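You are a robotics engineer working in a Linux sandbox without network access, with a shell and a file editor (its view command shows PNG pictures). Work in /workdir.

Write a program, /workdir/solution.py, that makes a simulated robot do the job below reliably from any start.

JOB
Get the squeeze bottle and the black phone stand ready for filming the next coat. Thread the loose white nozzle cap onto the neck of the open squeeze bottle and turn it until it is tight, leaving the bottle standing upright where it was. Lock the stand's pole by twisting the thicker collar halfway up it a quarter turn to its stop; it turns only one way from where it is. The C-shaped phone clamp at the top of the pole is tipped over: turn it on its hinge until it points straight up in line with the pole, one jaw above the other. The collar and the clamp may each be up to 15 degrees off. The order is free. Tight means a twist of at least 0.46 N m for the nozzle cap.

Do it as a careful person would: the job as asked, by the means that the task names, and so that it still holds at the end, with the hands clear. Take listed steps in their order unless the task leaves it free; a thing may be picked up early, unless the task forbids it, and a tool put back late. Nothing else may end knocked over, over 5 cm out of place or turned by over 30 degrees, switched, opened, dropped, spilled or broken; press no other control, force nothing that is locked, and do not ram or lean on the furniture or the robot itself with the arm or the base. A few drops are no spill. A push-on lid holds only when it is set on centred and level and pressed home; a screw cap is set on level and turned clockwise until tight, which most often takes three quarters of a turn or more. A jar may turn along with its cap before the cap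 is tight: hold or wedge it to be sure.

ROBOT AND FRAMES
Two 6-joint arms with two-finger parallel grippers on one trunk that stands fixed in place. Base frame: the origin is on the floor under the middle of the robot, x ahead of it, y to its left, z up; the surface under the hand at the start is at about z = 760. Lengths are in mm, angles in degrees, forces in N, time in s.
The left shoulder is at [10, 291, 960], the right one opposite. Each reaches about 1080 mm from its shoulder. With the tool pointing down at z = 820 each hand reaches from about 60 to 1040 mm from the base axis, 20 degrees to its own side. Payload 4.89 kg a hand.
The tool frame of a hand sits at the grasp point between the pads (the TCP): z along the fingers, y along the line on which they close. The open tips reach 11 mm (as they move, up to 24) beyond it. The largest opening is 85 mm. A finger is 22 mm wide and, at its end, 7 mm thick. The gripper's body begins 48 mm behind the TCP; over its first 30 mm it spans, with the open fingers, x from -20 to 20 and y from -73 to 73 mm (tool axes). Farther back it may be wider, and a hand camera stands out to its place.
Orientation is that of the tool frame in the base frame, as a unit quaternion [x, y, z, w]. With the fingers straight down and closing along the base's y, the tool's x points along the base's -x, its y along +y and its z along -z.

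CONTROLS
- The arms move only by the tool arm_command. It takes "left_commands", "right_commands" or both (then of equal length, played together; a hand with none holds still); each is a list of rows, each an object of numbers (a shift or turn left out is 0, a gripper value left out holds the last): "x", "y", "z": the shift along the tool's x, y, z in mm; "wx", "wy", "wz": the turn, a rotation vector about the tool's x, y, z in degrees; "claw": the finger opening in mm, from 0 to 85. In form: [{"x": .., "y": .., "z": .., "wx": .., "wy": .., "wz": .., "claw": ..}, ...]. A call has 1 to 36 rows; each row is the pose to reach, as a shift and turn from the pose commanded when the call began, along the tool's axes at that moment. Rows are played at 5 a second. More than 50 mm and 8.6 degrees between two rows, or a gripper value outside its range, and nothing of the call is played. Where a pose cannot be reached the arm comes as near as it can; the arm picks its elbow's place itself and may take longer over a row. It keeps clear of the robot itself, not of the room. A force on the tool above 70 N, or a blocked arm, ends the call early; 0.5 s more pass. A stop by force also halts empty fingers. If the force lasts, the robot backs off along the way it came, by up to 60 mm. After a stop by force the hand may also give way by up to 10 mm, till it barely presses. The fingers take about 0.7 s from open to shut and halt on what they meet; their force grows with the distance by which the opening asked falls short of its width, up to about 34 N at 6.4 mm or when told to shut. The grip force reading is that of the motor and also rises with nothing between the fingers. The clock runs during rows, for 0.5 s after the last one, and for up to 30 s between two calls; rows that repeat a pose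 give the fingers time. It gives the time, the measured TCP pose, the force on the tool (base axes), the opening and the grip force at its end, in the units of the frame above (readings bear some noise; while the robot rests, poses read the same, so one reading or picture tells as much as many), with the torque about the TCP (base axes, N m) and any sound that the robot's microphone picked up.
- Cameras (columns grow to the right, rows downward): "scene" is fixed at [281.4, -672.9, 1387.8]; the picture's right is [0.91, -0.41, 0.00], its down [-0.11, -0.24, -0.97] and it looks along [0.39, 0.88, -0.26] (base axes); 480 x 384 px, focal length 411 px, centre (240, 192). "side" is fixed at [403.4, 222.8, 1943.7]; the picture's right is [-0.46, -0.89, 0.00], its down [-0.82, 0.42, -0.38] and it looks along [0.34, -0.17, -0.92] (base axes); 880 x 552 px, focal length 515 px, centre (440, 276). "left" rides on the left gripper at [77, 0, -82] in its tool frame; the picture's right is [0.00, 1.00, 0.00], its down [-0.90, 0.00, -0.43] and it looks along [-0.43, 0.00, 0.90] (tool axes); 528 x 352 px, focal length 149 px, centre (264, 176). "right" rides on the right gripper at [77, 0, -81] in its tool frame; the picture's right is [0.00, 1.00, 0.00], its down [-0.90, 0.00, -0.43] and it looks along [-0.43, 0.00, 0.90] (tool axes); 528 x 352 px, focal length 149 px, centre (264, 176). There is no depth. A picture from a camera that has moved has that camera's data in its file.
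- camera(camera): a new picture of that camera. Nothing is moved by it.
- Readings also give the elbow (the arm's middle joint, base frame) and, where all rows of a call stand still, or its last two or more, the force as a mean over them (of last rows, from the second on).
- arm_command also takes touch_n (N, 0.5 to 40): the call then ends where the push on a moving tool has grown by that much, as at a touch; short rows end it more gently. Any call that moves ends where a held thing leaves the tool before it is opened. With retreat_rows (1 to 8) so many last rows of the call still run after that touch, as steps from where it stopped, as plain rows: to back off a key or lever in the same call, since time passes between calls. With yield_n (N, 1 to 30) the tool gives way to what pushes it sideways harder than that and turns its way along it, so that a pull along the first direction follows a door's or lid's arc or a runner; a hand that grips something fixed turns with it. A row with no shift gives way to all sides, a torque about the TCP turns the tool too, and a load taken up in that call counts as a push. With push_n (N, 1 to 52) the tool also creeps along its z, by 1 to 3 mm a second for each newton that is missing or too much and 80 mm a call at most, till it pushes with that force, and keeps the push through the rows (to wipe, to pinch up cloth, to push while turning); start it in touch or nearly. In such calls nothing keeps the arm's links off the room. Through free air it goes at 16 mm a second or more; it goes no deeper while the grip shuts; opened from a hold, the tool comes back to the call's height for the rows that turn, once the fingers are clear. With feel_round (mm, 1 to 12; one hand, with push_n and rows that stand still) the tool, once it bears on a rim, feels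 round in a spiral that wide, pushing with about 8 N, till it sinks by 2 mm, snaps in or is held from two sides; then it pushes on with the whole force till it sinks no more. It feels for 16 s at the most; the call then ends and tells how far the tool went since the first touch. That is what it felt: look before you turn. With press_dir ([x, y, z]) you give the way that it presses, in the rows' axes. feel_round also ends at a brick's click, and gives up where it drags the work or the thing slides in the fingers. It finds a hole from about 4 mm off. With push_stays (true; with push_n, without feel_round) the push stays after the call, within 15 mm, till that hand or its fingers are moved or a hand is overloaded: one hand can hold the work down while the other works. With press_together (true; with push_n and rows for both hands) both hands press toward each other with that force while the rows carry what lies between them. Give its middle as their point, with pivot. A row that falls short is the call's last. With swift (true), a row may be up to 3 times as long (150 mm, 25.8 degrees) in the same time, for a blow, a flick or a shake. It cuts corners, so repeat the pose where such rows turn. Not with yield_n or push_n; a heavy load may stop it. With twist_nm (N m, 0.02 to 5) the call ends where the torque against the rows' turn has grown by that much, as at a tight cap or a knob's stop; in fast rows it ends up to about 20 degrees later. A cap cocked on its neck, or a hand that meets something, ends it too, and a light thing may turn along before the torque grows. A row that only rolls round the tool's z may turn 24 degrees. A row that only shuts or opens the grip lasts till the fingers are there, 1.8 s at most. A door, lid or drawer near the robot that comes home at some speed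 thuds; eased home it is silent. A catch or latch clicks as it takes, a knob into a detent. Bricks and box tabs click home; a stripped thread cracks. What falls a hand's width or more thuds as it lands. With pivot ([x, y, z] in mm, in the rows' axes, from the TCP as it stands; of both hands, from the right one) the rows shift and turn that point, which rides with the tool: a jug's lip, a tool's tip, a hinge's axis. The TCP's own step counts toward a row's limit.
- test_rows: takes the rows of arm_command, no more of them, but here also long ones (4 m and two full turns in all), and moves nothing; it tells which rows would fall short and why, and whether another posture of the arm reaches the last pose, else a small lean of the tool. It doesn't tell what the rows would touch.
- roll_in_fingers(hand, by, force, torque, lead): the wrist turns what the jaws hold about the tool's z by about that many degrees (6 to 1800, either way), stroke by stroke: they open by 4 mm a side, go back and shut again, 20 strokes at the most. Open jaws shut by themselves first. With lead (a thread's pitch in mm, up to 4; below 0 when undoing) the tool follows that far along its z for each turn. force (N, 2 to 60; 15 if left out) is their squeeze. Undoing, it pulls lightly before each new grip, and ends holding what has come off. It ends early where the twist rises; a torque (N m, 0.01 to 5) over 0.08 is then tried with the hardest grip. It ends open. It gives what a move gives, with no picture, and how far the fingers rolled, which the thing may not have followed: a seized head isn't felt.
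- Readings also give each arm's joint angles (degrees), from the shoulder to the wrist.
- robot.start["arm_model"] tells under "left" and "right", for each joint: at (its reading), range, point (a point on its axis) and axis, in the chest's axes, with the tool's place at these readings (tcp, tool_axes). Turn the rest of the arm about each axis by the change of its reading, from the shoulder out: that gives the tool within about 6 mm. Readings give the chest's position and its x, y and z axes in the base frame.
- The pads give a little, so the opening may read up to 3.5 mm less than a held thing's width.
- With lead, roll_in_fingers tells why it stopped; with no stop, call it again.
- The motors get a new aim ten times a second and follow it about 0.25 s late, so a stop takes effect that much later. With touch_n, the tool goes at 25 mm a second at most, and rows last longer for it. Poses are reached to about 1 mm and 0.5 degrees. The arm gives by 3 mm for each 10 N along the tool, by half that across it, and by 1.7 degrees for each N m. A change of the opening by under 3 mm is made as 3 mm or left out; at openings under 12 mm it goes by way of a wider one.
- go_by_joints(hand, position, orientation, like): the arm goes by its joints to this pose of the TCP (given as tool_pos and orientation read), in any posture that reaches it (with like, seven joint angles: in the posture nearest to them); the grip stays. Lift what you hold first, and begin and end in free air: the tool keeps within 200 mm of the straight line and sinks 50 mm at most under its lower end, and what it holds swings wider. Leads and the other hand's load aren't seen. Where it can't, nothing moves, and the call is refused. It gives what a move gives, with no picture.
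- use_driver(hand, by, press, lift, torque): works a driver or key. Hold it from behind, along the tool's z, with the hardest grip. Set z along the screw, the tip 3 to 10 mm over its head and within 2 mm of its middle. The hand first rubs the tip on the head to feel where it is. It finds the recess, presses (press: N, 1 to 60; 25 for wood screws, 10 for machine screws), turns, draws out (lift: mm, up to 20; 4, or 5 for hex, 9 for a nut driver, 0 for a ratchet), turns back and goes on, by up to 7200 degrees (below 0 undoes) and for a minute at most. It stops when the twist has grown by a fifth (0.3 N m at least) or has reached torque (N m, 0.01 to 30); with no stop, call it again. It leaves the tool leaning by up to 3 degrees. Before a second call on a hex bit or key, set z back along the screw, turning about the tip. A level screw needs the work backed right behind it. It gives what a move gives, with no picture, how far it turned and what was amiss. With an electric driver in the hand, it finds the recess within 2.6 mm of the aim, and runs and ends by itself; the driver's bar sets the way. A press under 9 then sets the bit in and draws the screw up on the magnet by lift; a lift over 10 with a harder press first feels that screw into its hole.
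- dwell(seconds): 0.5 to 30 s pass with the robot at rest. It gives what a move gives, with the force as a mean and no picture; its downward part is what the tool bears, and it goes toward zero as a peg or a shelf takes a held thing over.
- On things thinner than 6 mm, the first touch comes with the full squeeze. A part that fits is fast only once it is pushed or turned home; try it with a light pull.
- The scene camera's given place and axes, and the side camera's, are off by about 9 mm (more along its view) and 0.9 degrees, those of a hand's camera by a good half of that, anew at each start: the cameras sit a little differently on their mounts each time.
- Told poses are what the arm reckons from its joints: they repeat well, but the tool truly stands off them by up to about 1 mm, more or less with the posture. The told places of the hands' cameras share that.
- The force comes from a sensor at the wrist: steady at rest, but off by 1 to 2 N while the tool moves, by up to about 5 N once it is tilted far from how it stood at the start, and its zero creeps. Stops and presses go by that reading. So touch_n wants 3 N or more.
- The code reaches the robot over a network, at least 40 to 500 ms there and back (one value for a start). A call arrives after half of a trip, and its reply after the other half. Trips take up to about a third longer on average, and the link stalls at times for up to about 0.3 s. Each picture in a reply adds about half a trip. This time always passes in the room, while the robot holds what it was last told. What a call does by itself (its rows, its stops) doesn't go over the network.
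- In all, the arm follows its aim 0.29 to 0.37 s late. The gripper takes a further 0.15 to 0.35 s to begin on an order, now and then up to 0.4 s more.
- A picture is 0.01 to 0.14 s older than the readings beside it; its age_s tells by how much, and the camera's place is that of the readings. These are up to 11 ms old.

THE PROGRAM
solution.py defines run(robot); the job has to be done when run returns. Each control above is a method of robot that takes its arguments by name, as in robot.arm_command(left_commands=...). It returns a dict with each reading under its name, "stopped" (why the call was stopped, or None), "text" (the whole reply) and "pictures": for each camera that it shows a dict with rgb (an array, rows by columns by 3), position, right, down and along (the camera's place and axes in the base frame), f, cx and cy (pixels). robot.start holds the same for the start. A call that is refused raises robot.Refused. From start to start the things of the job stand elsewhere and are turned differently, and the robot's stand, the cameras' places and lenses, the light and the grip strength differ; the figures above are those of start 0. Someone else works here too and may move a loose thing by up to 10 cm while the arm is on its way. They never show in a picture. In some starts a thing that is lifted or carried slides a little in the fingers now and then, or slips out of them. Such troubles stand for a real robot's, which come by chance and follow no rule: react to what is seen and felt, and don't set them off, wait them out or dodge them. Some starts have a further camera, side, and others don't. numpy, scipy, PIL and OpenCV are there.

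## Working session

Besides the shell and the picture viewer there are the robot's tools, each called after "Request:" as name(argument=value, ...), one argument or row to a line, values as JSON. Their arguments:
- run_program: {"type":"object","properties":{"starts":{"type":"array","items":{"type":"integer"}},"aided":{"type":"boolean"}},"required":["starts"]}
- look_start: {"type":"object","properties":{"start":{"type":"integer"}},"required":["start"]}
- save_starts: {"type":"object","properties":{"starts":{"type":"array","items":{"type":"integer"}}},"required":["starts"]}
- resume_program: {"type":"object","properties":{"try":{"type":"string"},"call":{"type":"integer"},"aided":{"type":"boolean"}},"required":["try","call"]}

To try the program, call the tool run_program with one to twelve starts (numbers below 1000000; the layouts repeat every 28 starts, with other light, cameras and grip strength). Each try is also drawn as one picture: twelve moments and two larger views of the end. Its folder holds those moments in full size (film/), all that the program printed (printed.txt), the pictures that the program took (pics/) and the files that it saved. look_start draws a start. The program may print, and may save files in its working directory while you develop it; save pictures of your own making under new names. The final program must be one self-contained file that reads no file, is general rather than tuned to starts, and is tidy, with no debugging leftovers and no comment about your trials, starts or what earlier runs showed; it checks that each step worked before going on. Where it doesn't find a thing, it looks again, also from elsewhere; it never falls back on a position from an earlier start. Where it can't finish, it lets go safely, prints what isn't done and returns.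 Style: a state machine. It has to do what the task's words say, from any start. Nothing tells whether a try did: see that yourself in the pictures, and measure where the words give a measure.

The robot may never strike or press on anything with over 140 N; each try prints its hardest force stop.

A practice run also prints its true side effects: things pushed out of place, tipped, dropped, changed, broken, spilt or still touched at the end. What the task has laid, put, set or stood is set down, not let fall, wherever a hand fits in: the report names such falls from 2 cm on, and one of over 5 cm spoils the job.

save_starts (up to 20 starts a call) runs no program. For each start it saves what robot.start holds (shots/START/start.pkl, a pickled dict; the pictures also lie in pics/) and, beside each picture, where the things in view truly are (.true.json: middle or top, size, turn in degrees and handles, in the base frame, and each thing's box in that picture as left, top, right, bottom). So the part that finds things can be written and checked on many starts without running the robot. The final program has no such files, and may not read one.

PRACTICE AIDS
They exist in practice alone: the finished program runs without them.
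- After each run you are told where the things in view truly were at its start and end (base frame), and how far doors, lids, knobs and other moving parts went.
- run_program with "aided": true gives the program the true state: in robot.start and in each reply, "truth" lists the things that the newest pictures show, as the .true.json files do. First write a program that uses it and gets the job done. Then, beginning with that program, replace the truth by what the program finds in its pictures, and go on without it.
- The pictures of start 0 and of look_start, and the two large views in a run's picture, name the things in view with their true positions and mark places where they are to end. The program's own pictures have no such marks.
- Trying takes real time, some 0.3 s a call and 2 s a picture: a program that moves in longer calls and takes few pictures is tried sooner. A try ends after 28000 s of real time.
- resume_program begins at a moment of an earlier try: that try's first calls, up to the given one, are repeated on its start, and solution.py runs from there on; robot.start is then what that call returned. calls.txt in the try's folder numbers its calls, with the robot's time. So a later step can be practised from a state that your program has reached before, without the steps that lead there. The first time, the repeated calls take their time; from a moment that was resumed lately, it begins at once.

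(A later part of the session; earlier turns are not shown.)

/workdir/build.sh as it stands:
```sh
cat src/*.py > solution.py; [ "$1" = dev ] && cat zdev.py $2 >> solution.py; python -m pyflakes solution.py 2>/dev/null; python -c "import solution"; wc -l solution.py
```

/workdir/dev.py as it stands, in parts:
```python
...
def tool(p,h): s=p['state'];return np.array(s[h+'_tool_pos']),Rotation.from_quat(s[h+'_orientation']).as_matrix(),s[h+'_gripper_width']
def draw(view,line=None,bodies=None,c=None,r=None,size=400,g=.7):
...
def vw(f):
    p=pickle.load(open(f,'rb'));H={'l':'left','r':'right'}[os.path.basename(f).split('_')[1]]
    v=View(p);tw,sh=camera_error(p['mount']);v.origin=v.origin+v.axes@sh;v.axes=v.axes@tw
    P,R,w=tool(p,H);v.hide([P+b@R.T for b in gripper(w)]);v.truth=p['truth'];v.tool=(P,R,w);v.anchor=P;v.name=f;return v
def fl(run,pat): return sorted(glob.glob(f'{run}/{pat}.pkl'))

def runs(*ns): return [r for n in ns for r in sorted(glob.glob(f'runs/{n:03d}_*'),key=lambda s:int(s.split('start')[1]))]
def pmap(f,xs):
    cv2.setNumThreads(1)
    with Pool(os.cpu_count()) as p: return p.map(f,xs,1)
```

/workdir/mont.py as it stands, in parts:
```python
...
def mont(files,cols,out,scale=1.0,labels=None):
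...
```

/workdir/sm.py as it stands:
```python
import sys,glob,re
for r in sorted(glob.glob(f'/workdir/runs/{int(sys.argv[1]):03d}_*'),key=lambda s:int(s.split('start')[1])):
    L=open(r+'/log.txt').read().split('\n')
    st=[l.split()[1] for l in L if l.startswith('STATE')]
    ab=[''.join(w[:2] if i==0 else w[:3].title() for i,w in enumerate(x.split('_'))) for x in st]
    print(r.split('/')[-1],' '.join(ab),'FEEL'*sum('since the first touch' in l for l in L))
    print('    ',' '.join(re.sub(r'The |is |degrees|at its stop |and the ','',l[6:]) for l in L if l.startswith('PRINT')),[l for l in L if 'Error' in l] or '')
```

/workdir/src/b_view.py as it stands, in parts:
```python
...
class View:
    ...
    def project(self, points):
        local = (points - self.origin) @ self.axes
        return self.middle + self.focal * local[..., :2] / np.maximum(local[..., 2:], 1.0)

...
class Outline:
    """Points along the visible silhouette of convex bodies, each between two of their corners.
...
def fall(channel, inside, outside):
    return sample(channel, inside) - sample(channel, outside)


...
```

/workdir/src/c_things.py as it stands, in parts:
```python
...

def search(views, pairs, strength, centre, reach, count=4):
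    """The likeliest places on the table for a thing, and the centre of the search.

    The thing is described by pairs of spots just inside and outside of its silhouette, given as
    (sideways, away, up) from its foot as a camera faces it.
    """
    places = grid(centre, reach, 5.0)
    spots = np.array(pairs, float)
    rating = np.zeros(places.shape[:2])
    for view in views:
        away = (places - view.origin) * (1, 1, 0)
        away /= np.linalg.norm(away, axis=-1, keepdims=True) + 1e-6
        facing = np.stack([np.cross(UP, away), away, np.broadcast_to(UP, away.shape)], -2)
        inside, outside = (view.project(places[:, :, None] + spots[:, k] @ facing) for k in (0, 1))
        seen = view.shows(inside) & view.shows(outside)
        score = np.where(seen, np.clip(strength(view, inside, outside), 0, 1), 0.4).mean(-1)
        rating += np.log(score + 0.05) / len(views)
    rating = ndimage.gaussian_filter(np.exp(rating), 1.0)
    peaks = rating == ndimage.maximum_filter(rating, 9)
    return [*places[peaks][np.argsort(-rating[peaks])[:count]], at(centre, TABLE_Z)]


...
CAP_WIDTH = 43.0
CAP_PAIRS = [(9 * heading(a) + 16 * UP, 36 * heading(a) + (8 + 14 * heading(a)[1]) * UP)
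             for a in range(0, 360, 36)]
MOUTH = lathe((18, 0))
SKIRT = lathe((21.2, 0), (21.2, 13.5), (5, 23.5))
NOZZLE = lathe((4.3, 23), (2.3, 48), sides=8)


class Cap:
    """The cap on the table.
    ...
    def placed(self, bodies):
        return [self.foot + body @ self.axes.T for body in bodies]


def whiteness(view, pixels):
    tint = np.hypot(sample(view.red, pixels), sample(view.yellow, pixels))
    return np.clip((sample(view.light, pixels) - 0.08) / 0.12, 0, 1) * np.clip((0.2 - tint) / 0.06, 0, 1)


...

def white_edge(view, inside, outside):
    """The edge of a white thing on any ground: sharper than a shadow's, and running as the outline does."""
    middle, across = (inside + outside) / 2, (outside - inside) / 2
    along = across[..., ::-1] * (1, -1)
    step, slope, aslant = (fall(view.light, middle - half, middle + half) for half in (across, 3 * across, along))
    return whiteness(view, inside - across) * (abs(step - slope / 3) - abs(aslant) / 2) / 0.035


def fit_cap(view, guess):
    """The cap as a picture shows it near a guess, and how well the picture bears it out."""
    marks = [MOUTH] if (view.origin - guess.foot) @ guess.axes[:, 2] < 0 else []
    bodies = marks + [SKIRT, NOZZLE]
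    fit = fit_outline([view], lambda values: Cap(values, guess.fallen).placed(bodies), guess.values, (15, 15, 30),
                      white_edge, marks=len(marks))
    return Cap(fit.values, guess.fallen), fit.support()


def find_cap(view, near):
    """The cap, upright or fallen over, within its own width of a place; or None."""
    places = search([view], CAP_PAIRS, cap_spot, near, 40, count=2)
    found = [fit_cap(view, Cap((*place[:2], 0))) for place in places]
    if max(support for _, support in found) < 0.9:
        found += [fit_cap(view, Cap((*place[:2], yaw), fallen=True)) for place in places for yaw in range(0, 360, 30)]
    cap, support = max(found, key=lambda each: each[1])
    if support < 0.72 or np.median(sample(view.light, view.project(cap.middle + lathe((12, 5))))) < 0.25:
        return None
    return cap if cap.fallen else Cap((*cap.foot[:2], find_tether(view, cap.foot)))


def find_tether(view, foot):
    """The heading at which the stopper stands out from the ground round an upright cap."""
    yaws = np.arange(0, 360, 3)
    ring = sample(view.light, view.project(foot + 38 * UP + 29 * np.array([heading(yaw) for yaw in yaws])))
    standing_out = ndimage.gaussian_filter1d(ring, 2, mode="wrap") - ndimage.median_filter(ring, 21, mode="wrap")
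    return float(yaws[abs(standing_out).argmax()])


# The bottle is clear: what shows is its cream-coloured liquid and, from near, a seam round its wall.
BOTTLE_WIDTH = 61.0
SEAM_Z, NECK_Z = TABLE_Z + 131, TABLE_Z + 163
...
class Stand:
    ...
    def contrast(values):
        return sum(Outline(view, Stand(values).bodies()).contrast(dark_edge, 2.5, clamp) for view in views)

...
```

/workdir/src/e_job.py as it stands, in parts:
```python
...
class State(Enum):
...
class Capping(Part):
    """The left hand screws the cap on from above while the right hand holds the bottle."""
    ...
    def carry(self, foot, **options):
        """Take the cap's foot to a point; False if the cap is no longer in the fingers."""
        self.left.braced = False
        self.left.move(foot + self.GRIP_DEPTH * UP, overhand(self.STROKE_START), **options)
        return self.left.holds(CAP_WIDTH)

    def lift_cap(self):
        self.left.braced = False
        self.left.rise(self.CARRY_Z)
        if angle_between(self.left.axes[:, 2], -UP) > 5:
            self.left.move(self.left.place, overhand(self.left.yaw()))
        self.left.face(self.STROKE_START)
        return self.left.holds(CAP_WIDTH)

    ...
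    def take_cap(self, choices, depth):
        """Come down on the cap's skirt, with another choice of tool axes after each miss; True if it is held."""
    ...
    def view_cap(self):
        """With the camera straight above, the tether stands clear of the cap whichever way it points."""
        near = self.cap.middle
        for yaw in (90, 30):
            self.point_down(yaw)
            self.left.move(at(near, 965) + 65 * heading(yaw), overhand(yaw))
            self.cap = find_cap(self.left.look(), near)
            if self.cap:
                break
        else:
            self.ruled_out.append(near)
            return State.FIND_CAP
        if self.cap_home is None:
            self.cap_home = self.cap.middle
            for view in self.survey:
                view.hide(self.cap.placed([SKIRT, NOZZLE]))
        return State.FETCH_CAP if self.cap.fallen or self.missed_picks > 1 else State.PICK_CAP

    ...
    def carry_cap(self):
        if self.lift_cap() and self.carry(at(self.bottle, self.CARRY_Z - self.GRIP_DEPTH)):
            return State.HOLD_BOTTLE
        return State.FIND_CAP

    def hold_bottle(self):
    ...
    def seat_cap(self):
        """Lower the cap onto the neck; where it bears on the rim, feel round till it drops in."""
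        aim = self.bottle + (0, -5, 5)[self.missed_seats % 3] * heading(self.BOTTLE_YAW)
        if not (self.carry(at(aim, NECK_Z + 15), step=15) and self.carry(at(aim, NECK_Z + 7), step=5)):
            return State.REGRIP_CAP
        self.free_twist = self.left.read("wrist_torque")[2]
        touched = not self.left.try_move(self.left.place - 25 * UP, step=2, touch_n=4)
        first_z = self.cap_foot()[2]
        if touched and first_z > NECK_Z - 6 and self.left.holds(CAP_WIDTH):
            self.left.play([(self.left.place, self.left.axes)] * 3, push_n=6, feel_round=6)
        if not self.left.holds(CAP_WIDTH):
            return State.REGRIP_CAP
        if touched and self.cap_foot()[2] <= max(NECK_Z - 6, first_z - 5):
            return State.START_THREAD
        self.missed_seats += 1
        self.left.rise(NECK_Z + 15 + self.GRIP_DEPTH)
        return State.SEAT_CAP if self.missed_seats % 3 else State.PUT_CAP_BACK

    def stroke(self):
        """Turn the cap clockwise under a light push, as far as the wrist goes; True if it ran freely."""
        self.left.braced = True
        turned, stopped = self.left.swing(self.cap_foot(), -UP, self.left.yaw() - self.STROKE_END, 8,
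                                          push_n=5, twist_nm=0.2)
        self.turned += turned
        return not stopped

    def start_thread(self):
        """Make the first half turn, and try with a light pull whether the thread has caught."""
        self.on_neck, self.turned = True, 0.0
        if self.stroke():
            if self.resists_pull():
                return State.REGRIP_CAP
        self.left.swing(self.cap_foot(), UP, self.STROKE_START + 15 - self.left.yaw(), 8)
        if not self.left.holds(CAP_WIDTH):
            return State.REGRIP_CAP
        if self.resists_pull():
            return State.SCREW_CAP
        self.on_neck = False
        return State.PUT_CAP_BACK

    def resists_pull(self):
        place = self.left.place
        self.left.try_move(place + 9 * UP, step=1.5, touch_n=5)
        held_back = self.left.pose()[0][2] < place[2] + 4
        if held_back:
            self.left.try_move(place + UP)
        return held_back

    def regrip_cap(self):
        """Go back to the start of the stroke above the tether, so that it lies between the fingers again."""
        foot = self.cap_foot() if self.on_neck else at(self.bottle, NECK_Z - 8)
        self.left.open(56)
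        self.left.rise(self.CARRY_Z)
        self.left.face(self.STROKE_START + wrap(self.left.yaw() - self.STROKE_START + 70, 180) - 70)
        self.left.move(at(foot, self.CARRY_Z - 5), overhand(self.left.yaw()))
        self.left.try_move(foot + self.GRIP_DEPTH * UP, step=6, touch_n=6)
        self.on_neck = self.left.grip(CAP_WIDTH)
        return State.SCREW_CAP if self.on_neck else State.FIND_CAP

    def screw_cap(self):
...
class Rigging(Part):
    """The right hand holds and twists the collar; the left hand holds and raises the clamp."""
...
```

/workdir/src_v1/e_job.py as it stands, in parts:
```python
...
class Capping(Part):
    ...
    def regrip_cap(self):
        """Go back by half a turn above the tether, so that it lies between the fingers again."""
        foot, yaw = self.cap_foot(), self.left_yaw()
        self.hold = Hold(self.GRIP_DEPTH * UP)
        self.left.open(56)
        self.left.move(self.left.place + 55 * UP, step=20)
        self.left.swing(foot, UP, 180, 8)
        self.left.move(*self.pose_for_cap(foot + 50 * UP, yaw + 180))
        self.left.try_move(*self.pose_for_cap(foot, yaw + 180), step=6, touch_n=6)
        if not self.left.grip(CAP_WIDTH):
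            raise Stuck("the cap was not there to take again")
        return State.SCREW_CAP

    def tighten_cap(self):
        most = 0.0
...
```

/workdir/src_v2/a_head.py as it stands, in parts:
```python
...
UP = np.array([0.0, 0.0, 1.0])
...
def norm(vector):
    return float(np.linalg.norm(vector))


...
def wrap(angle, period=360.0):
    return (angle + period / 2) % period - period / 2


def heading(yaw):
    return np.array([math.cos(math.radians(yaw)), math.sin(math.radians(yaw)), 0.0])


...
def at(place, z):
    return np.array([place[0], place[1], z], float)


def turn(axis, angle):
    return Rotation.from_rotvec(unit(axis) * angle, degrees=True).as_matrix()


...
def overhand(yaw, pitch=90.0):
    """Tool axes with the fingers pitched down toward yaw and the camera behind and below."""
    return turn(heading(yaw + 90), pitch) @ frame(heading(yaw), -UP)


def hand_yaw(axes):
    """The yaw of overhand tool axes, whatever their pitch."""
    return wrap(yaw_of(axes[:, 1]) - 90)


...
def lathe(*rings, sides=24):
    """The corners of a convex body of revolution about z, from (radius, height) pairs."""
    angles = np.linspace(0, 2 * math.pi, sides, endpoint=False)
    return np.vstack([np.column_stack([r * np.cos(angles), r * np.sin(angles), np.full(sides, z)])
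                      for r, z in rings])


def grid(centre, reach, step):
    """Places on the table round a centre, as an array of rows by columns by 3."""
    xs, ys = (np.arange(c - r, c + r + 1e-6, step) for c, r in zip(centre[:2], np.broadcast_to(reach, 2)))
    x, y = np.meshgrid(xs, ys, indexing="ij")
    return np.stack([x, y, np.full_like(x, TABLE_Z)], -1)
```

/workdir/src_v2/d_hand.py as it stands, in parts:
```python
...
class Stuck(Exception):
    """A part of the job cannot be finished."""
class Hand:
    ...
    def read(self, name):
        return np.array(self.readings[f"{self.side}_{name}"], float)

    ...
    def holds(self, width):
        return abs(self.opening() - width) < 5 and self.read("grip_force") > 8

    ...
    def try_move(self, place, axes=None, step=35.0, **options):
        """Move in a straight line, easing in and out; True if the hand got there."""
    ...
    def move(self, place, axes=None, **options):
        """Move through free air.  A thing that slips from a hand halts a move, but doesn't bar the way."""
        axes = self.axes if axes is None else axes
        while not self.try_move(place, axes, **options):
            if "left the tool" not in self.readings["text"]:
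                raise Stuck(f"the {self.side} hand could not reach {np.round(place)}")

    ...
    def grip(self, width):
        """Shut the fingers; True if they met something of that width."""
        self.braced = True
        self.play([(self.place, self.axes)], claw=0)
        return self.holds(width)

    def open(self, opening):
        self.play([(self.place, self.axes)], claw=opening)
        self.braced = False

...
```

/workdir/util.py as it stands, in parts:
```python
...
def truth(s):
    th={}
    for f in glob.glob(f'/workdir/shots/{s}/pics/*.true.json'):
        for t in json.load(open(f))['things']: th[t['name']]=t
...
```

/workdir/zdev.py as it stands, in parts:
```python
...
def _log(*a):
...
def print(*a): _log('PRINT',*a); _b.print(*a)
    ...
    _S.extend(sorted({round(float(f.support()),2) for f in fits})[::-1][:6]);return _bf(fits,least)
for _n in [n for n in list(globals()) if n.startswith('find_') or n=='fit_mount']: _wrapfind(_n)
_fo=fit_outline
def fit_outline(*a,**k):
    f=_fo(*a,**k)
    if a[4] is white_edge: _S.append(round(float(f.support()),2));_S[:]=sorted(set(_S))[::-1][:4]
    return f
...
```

Request:
run_program(
  starts=[1,5,10,20],
  aided=true,
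)

```text
start 1: the program ran to its end; ended at 280 s after 137 calls; force stops 0; side effects: none; picture: runs/016_start1/film.png
truly, at the start (base frame, mm): squeeze bottle middle [581.0, 129.0, 842.0], turned -158.0 degrees; stand twist clutch middle [862.0, 53.0, 971.0], turned to 90.0 degrees (shut 0.0, open 90.0); phone holder middle [880.0, 64.0, 1189.0], turned to 80.0 degrees (shut 0.0, open 80.0)
truly, at the end (base frame, mm): squeeze bottle middle [581.0, 129.0, 842.0], turned -158.0 degrees; stand twist clutch middle [862.0, 53.0, 971.0], turned to 90.0 degrees (shut 0.0, open 90.0); phone holder middle [880.0, 64.0, 1189.0], turned to 80.0 degrees (shut 0.0, open 80.0); bottle tip cap middle [424.0, 32.0, 792.0], turned to 73.2 degrees (shut 0.0, open 100.0); nozzle cap middle [447.0, 46.0, 784.0], turned 44.0 degrees; pen stick middle [550.0, -82.0, 767.0], turned 127.0 degrees; tumbler middle [570.0, -369.0, 858.0], turned -83.0 degrees; top-coated pen barrel middle [654.0, -5.0, 767.0], turned 127.0 degrees; left turner arm middle [552.0, -221.0, 858.0], turned to 0.0 degrees (shut 0.0, open 360.0); right turner arm middle [649.0, -359.0, 858.0], turned to -0.0 degrees (shut 0.0, open 360.0); crumpled paper scrap middle [682.0, 269.0, 891.0], turned -8.0 degrees; crumpled paper scrap middle [701.0, 249.0, 888.0], turned -118.0 degrees; crumpled paper scrap middle [685.0, 290.0, 891.0], turned -54.0 degrees; clear cup lid middle [713.0, 283.0, 933.0], turned -90.0 degrees; crumpled paper scrap middle [726.0, 251.0, 889.0], turned -29.0 degrees; crumpled paper scrap middle [691.0, 302.0, 878.0], turned -167.0 degrees
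truly, parts that move: stand twist clutch turns from 0 (shut) to 90 (open) degrees: 90 at the start, 90 to 90 on the way, 90 at the end; phone holder turns from 0 (shut) to 80 (open) degrees: 80 at the start, 80 to 80 on the way, 80 at the end; bottle tip cap turns from 0 (shut) to 100 (open) degrees: 72 at the start, 72 to 73.2 on the way, 73.2 at the end; left turner arm turns from 0 (shut) to 360 (open) degrees: 0 at the start, 0 to 0 on the way, 0 at the end; right turner arm turns from 0 (shut) to 360 (open) degrees: -0 at the start, -0 to -0 on the way, -0 at the end; stand pole slides from 0 (shut) to 130 (open) mm: 0.1 at the start, 0.1 to 0.1 on the way, 0.1 at the end; work lamp head turns from 0 (shut) to 45 (open) degrees: 0 at the start, 0 to 0 on the way, 0 at the end
all drops recovered

start 5: the program ran to its end; ended at 214 s after 91 calls; force stops 0; side effects: none; picture: runs/016_start5/film.png
truly, at the start (base frame, mm): squeeze bottle middle [573.0, 254.0, 842.0], turned -173.0 degrees; stand twist clutch middle [862.0, 53.0, 971.0], turned to 90.0 degrees (shut 0.0, open 90.0); phone holder middle [880.0, 64.0, 1189.0], turned to 80.0 degrees (shut 0.0, open 80.0)
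truly, at the end (base frame, mm): squeeze bottle middle [573.0, 254.0, 842.0], turned -173.0 degrees; stand twist clutch middle [862.0, 53.0, 971.0], turned to 90.0 degrees (shut 0.0, open 90.0); phone holder middle [880.0, 64.0, 1189.0], turned to 80.0 degrees (shut 0.0, open 80.0); bottle tip cap middle [515.0, 178.0, 792.0], turned to 72.9 degrees (shut 0.0, open 100.0); nozzle cap middle [506.0, 152.0, 784.0], turned -95.0 degrees; crumpled paper scrap middle [701.0, 249.0, 888.0], turned -118.0 degrees; crumpled paper scrap middle [685.0, 290.0, 891.0], turned -54.0 degrees; clear cup lid middle [713.0, 283.0, 933.0], turned -90.0 degrees; crumpled paper scrap middle [714.0, 247.0, 875.0], turned 99.0 degrees; crumpled paper scrap middle [726.0, 251.0, 889.0], turned -29.0 degrees; crumpled paper scrap middle [701.0, 305.0, 892.0], turned 116.0 degrees; crumpled paper scrap middle [714.0, 281.0, 869.0], turned 163.0 degrees; crumpled paper scrap middle [702.0, 288.0, 857.0], turned -169.0 degrees; crumpled paper scrap middle [710.0, 273.0, 849.0], turned 134.0 degrees; crumpled paper scrap middle [736.0, 256.0, 874.0], turned 176.0 degrees; tumbler middle [570.0, -369.0, 858.0], turned -83.0 degrees
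truly, parts that move: stand twist clutch turns from 0 (shut) to 90 (open) degrees: 90 at the start, 90 to 90 on the way, 90 at the end; phone holder turns from 0 (shut) to 80 (open) degrees: 80 at the start, 80 to 80 on the way, 80 at the end; bottle tip cap turns from 0 (shut) to 100 (open) degrees: 72 at the start, 72 to 72.9 on the way, 72.9 at the end; left turner arm turns from 0 (shut) to 360 (open) degrees: 0 at the start, 0 to 0 on the way, 0 at the end; right turner arm turns from 0 (shut) to 360 (open) degrees: -0 at the start, -0 to -0 on the way, -0 at the end; stand pole slides from 0 (shut) to 130 (open) mm: 0.1 at the start, 0.1 to 0.1 on the way, 0.1 at the end; work lamp head turns from 0 (shut) to 45 (open) degrees: 0 at the start, 0 to 0 on the way, 0 at the end
all drops recovered

start 10: the program ran to its end; ended at 285 s after 136 calls; force stops 0; side effects: none; picture: runs/016_start10/film.png
truly, at the start (base frame, mm): squeeze bottle middle [593.0, 96.0, 842.0], turned 119.0 degrees; stand twist clutch middle [862.0, 53.0, 971.0], turned to 90.0 degrees (shut 0.0, open 90.0); phone holder middle [880.0, 64.0, 1189.0], turned to 80.0 degrees (shut 0.0, open 80.0)
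truly, at the end (base frame, mm): squeeze bottle middle [593.0, 96.0, 842.0], turned 119.0 degrees; stand twist clutch middle [862.0, 53.0, 971.0], turned to 90.0 degrees (shut 0.0, open 90.0); phone holder middle [880.0, 64.0, 1189.0], turned to 80.0 degrees (shut 0.0, open 80.0); tumbler middle [570.0, -369.0, 858.0], turned -83.0 degrees; left turner arm middle [552.0, -221.0, 858.0], turned to 0.0 degrees (shut 0.0, open 360.0); right turner arm middle [649.0, -359.0, 858.0], turned to -0.0 degrees (shut 0.0, open 360.0); work lamp head middle [828.0, -445.0, 1186.0], turned to 0.0 degrees (shut 0.0, open 45.0); pen stick middle [550.0, -82.0, 767.0], turned 127.0 degrees; nozzle cap middle [565.0, -27.0, 785.0], turned -98.0 degrees; bottle tip cap middle [575.0, -2.0, 794.0], turned to 73.2 degrees (shut 0.0, open 100.0); left cup turner middle [673.0, -215.0, 825.0], turned -88.0 degrees
truly, parts that move: stand twist clutch turns from 0 (shut) to 90 (open) degrees: 90 at the start, 90 to 90 on the way, 90 at the end; phone holder turns from 0 (shut) to 80 (open) degrees: 80 at the start, 80 to 80 on the way, 80 at the end; bottle tip cap turns from 0 (shut) to 100 (open) degrees: 72 at the start, 72 to 73.2 on the way, 73.2 at the end; left turner arm turns from 0 (shut) to 360 (open) degrees: 0 at the start, 0 to 0 on the way, 0 at the end; right turner arm turns from 0 (shut) to 360 (open) degrees: -0 at the start, -0 to -0 on the way, -0 at the end; stand pole slides from 0 (shut) to 130 (open) mm: 0.1 at the start, 0.1 to 0.1 on the way, 0.1 at the end; work lamp head turns from 0 (shut) to 45 (open) degrees: 0 at the start, 0 to 0 on the way, 0 at the end
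Not done: the nozzle cap is not known to be tight on the upright bottle (VIEW_CAP: the left hand could not reach [ 280. -265.  965.]).

start 20: the program ran to its end; ended at 180 s after 84 calls; force stops 0; side effects: none; picture: runs/016_start20/film.png
truly, at the start (base frame, mm): squeeze bottle middle [663.0, 128.0, 842.0], turned -116.0 degrees; stand twist clutch middle [862.0, 53.0, 971.0], turned to 90.0 degrees (shut 0.0, open 90.0); phone holder middle [880.0, 64.0, 1189.0], turned to 80.0 degrees (shut 0.0, open 80.0)
truly, at the end (base frame, mm): squeeze bottle middle [663.0, 128.0, 842.0], turned -116.0 degrees; stand twist clutch middle [862.0, 53.0, 971.0], turned to 90.0 degrees (shut 0.0, open 90.0); phone holder middle [880.0, 64.0, 1189.0], turned to 80.0 degrees (shut 0.0, open 80.0); tumbler middle [570.0, -369.0, 858.0], turned -83.0 degrees; left turner arm middle [552.0, -221.0, 858.0], turned to 0.0 degrees (shut 0.0, open 360.0); right turner arm middle [649.0, -359.0, 858.0], turned to -0.0 degrees (shut 0.0, open 360.0); pen stick middle [550.0, -82.0, 767.0], turned 127.0 degrees; work lamp head middle [828.0, -445.0, 1186.0], turned to 0.0 degrees (shut 0.0, open 45.0); left cup turner middle [673.0, -215.0, 825.0], turned -88.0 degrees
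truly, parts that move: stand twist clutch turns from 0 (shut) to 90 (open) degrees: 90 at the start, 90 to 90 on the way, 90 at the end; phone holder turns from 0 (shut) to 80 (open) degrees: 80 at the start, 80 to 80 on the way, 80 at the end; bottle tip cap turns from 0 (shut) to 100 (open) degrees: 72 at the start, 72 to 72.1 on the way, 72.1 at the end; left turner arm turns from 0 (shut) to 360 (open) degrees: 0 at the start, 0 to 0 on the way, 0 at the end; right turner arm turns from 0 (shut) to 360 (open) degrees: -0 at the start, -0 to -0 on the way, -0 at the end; stand pole slides from 0 (shut) to 130 (open) mm: 0.1 at the start, 0.1 to 0.1 on the way, 0.1 at the end; work lamp head turns from 0 (shut) to 45 (open) degrees: 0 at the start, 0 to 0 on the way, 0 at the end
Not done: the nozzle cap is not known to be tight on the upright bottle (VIEW_CAP: the left hand could not reach [ 280. -265.  965.]).
```

```bash
cd /workdir && python sm.py 16 | grep start; python t11.py odd 16; cat > t12.py <<'E'
from dev import *
ims=[]
for a in sys.argv[1:]:
    r,n=a.split(':');v=vw(fl('runs/'+r,n+'_*')[0]);ims.append(np.ascontiguousarray(v.rgb[:,:,::-1].astype(np.uint8)))
mont(ims,3,'v/b.png',1,sys.argv[1:])
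E
ls runs/016_start10/*.pkl runs/016_start20/*.pkl | sed 's/runs.016_//; s/.pkl//' | tr '\n' ' '
```

```text
016_start1 fiBot fiCap viCap piCap DR fiCap viCap piCap viCap piCap viCap feCap viCap piCap DR fiCap viCap feCap viCap piCap 
016_start5 fiBot fiCap viCap piCap DR fiCap viCap piCap DR fiCap viCap piCap 
016_start10 fiBot fiCap viCap piCap DR fiCap viCap piCap viCap piCap viCap feCap viCap piCap DR fiCap viCap fiCap viCap 
016_start20 fiBot fiCap viCap piCap DR fiCap viCap fiCap viCap 
0 start10/28_l_view [565 -27] 0 d 18 -> None 0.45 0.57
1 start10/29_l_view [565 -27] 0 d 18 -> None 0.63 0.68
2 start20/18_l_view [627  38] 0 d 26 -> None 0.51 0.52
3 start20/19_l_view [627  38] 0 d 24 -> None 0.6 0.58
good upright 4 [0.92, 0.94, 0.97, 0.98] fallen 2 [0.95, 0.98]
start10/01_l_CAL start10/02_r_CAL start10/03_r_find_bottle start10/04_r_find_bottle start10/05_l_find_cap start10/06_l_find_cap start10/07_l_find_cap start10/08_l_find_cap start10/09_l_find_cap start10/10_l_view_cap start10/11_l_pick_cap start10/12_l_find_cap start10/13_l_find_cap start10/14_l_find_cap start10/15_l_find_cap start10/16_l_find_cap start10/17_l_view_cap start10/18_l_view_cap start10/19_l_view_cap start10/20_l_fetch_cap start10/21_l_view_cap start10/22_l_pick_cap start10/23_l_find_cap start10/24_l_find_cap start10/25_l_find_cap start10/26_l_find_cap start10/27_l_find_cap start10/28_l_view_cap start10/29_l_view_cap start10/30_l_find_cap start10/31_l_find_cap start10/32_l_find_cap start10/33_l_find_cap start10/34_l_find_cap start10/start start20/01_l_CAL start20/02_r_CAL start20/03_r_find_bottle start20/04_r_find_bottle start20/05_r_find_bottle start20/06_l_find_cap start20/07_l_find_cap start20/08_l_find_cap start20/09_l_find_cap start20/10_l_find_cap start20/11_l_view_cap start20/12_l_pick_cap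 start20/13_l_find_cap start20/14_l_find_cap start20/15_l_find_cap start20/16_l_find_cap start20/17_l_find_cap start20/18_l_view_cap start20/19_l_view_cap start20/20_l_find_cap start20/21_l_find_cap start20/22_l_find_cap start20/23_l_find_cap start20/24_l_find_cap start20/start 
```

View /workdir/v/a.png

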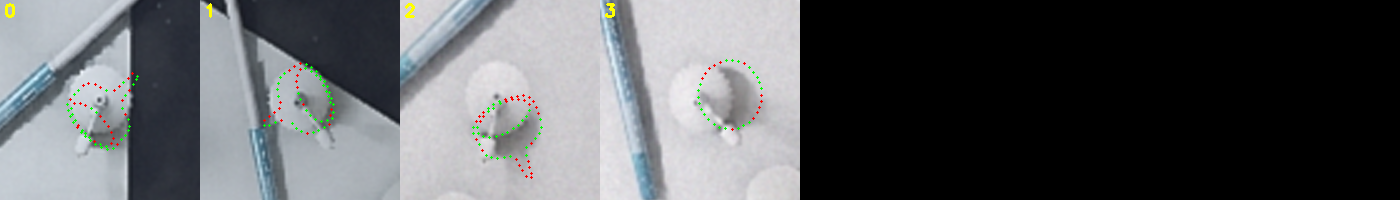

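```bash
cd /workdir && cat > t10.py <<'E'
from dev import *
ims=[];lab=[]
for r,n in (('10',28),('10',29),('20',18),('20',19)):
    f=fl('runs/016_start'+r,f'{n}_*')[0];v=vw(f);t=v.truth['nozzle cap']
    best=max((Outline(v,Cap((*p[:2],0)).placed([SKIRT,NOZZLE])) for p in grid(t['centre'],5,1).reshape(-1,3)),key=lambda o:o.contrast(lambda v,i,o:fall(v.light,i,o)/.04,1.2))
    print(np.round(100*fall(v.light,best.pixels-1.5*best.normals,best.pixels+1.5*best.normals)).astype(int))
    c=v.project(np.array(t['centre'],float));x,y=c.astype(int);print('noise',np.std((v.light-np.roll(v.light,3,0))[y-45:y-25,x-5:x+8]))
    w=copy.copy(v);m=np.median(v.rgb[y-20:y+20,x-20:x+20]);w.rgb=np.clip((v.rgb-m)*4+150,0,255)
    ims.append(draw(w,best,c=c,r=30,size=350,g=1));lab.append(str(n))
mont(ims,4,'v/a.png',1,lab)
E
python t10.py
```

```text
[31 38 66 75 66 41 16 12 11  6  6  8 64 80 77 79 75 70 55 21 20 21 20 23 32 19  5  7  9 10 14 17 25]
noise 0.14098881672713692
[33 43 59 57 63 46 17 13  9  8  6 15 70 75 77 77 72 56 27 25 23 22 24 18 20  8  6  7 11 14 15 35]
noise 0.009121005211327238
[ 7  7  9  8  9  9 13 10  7  6  8  7  9  7  7  6  4  5 13 20 32 27 19 21 21 22 20 20  5  9  6  5  6  7  8]
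noise 0.16031620467476018
[16 17 20 27 19 24  8  4  5  5  5  9 10  7  9  9  8  8  7  6  7  6  5  7  6  6  4  5 21 32 26 25 22]
noise 0.009660020417873772
```

View /workdir/v/a.png

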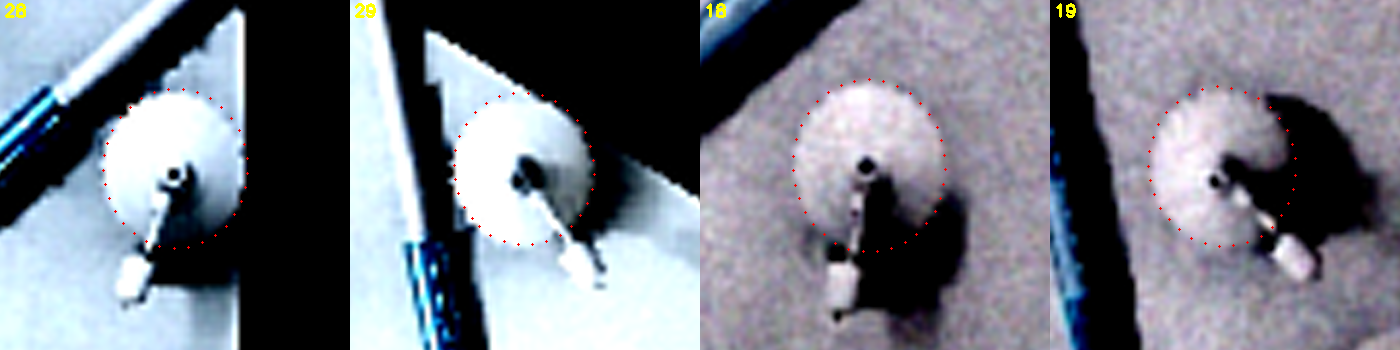

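```bash
cd /workdir && python - <<'E'
p='src/c_things.py';s=open(p).read()
s=s.replace("centre, reach, count=4):","centre, reach, count=4, step=5.0):").replace("grid(centre, reach, 5.0)","grid(centre, reach, step)")
s=s.replace('''MOUTH = lathe((18, 0))''','''RIM_PAIRS = [(18 * heading(a) + 14 * UP, 25 * heading(a) + 12 * UP) for a in range(0, 360, 15)]
MOUTH = lathe((18, 0))''')
a=s.index("def white_edge(");b=s.index("def fit_cap")
s=s[:a]+'''def steps_across(view, inside, outside):
    """The fall in brightness across an edge: close by it, farther out, and (as a size) along it."""
    middle, across = (inside + outside) / 2, (outside - inside) / 2
    close, wide, along = (fall(view.light, middle - half, middle + half)
                          for half in (across, 3 * across, across[..., ::-1] * (1, -1)))
    return close, wide, abs(along)


def pale_edge(view, inside, outside):
    """The edge of a white thing that faces the light, and so outshines even a white ground a little."""
    close, _, along = steps_across(view, inside, outside)
    return whiteness(view, inside) * (close - along) / 0.04


def sharp_edge(view, inside, outside):
    """The edge of a white thing that is partly shaded, and sharper than the edge of its shadow."""
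    close, wide, along = steps_across(view, inside, outside)
    return whiteness(view, inside) * (abs(close - wide / 3) - along / 2) / 0.035


'''+s[b:]
s=s.replace("                      white_edge, marks=len(marks))","                      sharp_edge if guess.fallen else pale_edge, marks=len(marks))")
s=s.replace('''    places = search([view], CAP_PAIRS, cap_spot, near, 40, count=2)
    found = [fit_cap(view, Cap((*place[:2], 0))) for place in places]
    if max(support for _, support in found) < 0.9:
        found += [fit_cap(view, Cap((*place[:2], yaw), fallen=True)) for place in places for yaw in range(0, 360, 30)]
''','''    found = [fit_cap(view, Cap((*place[:2], 0)))
             for place in search([view], RIM_PAIRS, pale_edge, near, 44, count=2, step=2)]
    if max(support for _, support in found) < 0.9:
        found += [fit_cap(view, Cap((*place[:2], yaw), fallen=True))
                  for place in search([view], CAP_PAIRS, cap_spot, near, 40, count=2) for yaw in range(0, 360, 30)]
''')
open(p,'w').write(s)
E
sed -i 's/a\[4\] is white_edge/a[4] in (pale_edge,sharp_edge)/' zdev.py; sed -i "s/n=='fit_mount'/n=='fit_mount'/" zdev.py
python t11.py all 13 14 15 16
```

```text
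0 start20/10_l_view [450  50] 0 d 372 -> None 0.46 0.56
1 start20/12_l_view [450  50] 0 d 477 -> None 0.47 0.63
2 start20/13_l_view [450  50] 0 d 473 -> None 0.55 0.67
3 start20/15_l_view [450  50] 0 d 476 -> None 0.57 0.63
4 start20/16_l_view [450  50] 0 d 468 -> None 0.52 0.72
5 start20/18_l_view [450  50] 0 d 480 -> None 0.58 0.66
6 start20/19_l_view [450  50] 0 d 470 -> None 0.52 0.71
7 start20/21_l_view [450  50] 0 d 480 -> None 0.55 0.59
8 start20/22_l_view [450  50] 0 d 478 -> None 0.39 0.61
9 start20/23_l_view [450  50] 0 d 471 -> None 0.56 0.65
10 start0/48_l_view [679 187] 118 d 22 -> ([675, 175], 68, True) 0.61 0.83
11 start0/49_l_view [679 187] 118 d 11 -> ([676, 176], 60, True) 0.53 0.85
12 start2/10_l_view [450  50] 0 d 1 -> ([450, 46], 75, False) 1.0 0
13 start7/27_l_fetch [355  66] 117 d 13 -> ([362, 55], 122, True) 0.8 0
14 start10/18_l_view [546  31] 0 d 1 -> ([546, 31], 264, False) 0.84 0.73
15 start10/20_l_fetch [546  31] 0 d 0 -> ([547, 31], 254, False) 0.81 0
good upright 87 [0.86, 0.88, 0.89, 0.9, 0.9, 0.9, 0.9, 0.91] fallen 28 [0.87, 0.88, 0.89, 0.89, 0.9, 0.9, 0.91, 0.91]
```

```bash
cd /workdir && cat > t13.py <<'E'
from dev import *
def ft2(view,foot):
    def brightness(yaw):
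        spots=foot+np.array([(26,0,36),(29,0,38),(32,0,38)])@turn(UP,yaw).T
        aside=8*heading(yaw+90)
        return np.minimum(*(fall(view.light,view.project(spots),view.project(spots+s*aside)) for s in(-1,1))).sum()
    return max(range(0,360,3),key=brightness)
def one(f):
    v=vw(f);t=v.truth['nozzle cap']
    if t['tilt']>5: return
    c=find_cap(v,v.tool[0]-65*heading(hand_yaw(v.tool[1])))
    if c: return f[5:-15],round(wrap(c.yaw-t['yaw']-166)),round(wrap(ft2(v,c.foot)-t['yaw']-166))
R=[r for r in pmap(one,[f for r in runs(13,14,15,16) for f in fl(r,'*view_cap')]) if r]
print(len(R),[r for r in R if max(abs(r[1]),abs(r[2]))>5]);print(np.median([r[1:] for r in R],0))
E
python t13.py
```

```text
37 [('016_start1/17', -155, 4), ('016_start1/18', -152, 1), ('016_start1/19', -146, 1), ('016_start10/17', -166, -4), ('016_start10/18', -172, -1), ('016_start10/19', -163, -1), ('016_start10/28', 175, 178), ('016_start10/29', 172, 172), ('016_start20/18', -130, -1), ('016_start20/19', -130, -4)]
[-1. -1.]
```

```bash
cd /workdir && python - <<'E'
p='src/c_things.py';s=open(p).read()
a=s.index("def find_tether(");b=s.index("# The bottle is clear")
s=s[:a]+'''def find_tether(view, foot):
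    """The heading at which a bright strip, the tether with its stopper, runs out from an upright cap."""
    def standing_out(yaw):
        middle, *sides = (view.project(foot + (TETHER * (1, side, 1)) @ turn(UP, yaw).T) for side in (0, -1, 1))
        return np.clip(np.minimum(*(fall(view.light, middle, side) for side in sides)), -0.1, 0.2).sum()

    return max(range(0, 360, 3), key=standing_out)


'''+s[b:]
s=s.replace('''NOZZLE = lathe((4.3, 23), (2.3, 48), sides=8)
''','''NOZZLE = lathe((4.3, 23), (2.3, 48), sides=8)
TETHER = np.array([(12, 3, 26), (17, 3, 27), (22, 3, 29), (26, 6, 36), (29, 6, 38), (32, 6, 38)])  # Spots beside it.
''')
open(p,'w').write(s)
E
python t13.py
```

```text
37 [('016_start10/28', 175, 178), ('016_start10/29', -2, 172)]
[ 0. -1.]
```

```bash
cd /workdir && python - <<'E'
p='src/e_job.py';s=open(p).read()
def rep(a,b):
    global s
    assert s.count(a)==1,a
    s=s.replace(a,b)
rep('''        self.left.braced = False
        self.left.move(foot + self.GRIP_DEPTH * UP, overhand(self.STROKE_START), **options)
        return self.left.holds(CAP_WIDTH)
''','''        self.left.braced = False
        if self.left.holds(CAP_WIDTH):
            arrived = self.left.try_move(foot + self.GRIP_DEPTH * UP, overhand(self.STROKE_START), **options)
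            if self.left.holds(CAP_WIDTH) and not arrived:
                raise Stuck("the cap could not be carried to its place")
        return self.left.holds(CAP_WIDTH)
''')
rep('''            self.left.move(at(near, 965) + 65 * heading(yaw), overhand(yaw))
''','''            self.left.try_move(at(near, 965) + 65 * heading(yaw), overhand(yaw))
''')
rep('''        if self.lift_cap() and self.carry(at(self.bottle, self.CARRY_Z - self.GRIP_DEPTH)):
            return State.HOLD_BOTTLE
        return State.FIND_CAP
''','''        """A cap that slips out right above the bottle may have landed on its neck, and is sought there first."""
        if self.lift_cap():
            self.carry(at(self.bottle, self.CARRY_Z - self.GRIP_DEPTH))
        return State.HOLD_BOTTLE if norm((self.left.place - self.bottle)[:2]) < 15 else State.FIND_CAP
''')
rep('''        self.on_neck = self.left.grip(CAP_WIDTH)
        return State.SCREW_CAP if self.on_neck else State.FIND_CAP
''','''        if not self.left.grip(CAP_WIDTH):
            self.left.open(56)
            return State.FIND_CAP
        return State.SCREW_CAP if self.on_neck else State.START_THREAD
''')
rep('''        if self.stroke():
            if self.resists_pull():
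                return State.REGRIP_CAP
''','''        if self.stroke() and self.resists_pull():
            return State.REGRIP_CAP
''')
rep('''        self.free_twist = self.left.read("wrist_torque")[2]
''','')
rep('''        self.left.try_move(foot + self.GRIP_DEPTH * UP, step=6, touch_n=6)
''','''        self.free_twist = self.left.read("wrist_torque")[2]
        self.left.try_move(foot + self.GRIP_DEPTH * UP, step=6, touch_n=6)
''')
open(p,'w').write(s)
E
cat > hcock.py <<'E'


def hook(p):
    b=[t for t in p.start['truth'] if t['name']=='squeeze bottle'][0]['centre']
    mode=MODES[(int(b[0]),int(b[1]))];print('mode',mode);n=[0]
    pc,sc=Capping.pick_cap,Capping.seat_cap
    def pick_cap(s):
        n[0]+=1
        if n[0]>1 or mode[0] not in('tilt','shift'): return pc(s)
        _log('STATE odd_pick')
        if mode[0]=='tilt': s.take_cap([overhand(s.cap.yaw+14,90+mode[1])],17.5)
        else:
            s.take_cap([overhand(s.cap.yaw+14)],17.5);s.left.open(60);s.left.move(s.left.place+mode[1]*s.left.axes[:,0]);s.left.grip(43)
        return State.CARRY_CAP
    def seat_cap(s):
        if mode[0]=='drop' and s.visits[State.SEAT_CAP]==1:
            s.carry(at(s.bottle,NECK_Z+mode[1]));_log('STATE DROP');s.left.open(48);s.left.grip(0)
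        return sc(s)
    Capping.pick_cap=pick_cap;Capping.seat_cap=seat_cap;Rigging.FIRST=State.DONE
MODES={(606,199):('tilt',8),(581,129):('tilt',-16),(573,254):('drop',42),(593,96):('drop',10),(663,128):('shift',7)}
E
sh build.sh dev hcock.py
```

```text
1276 solution.py
```

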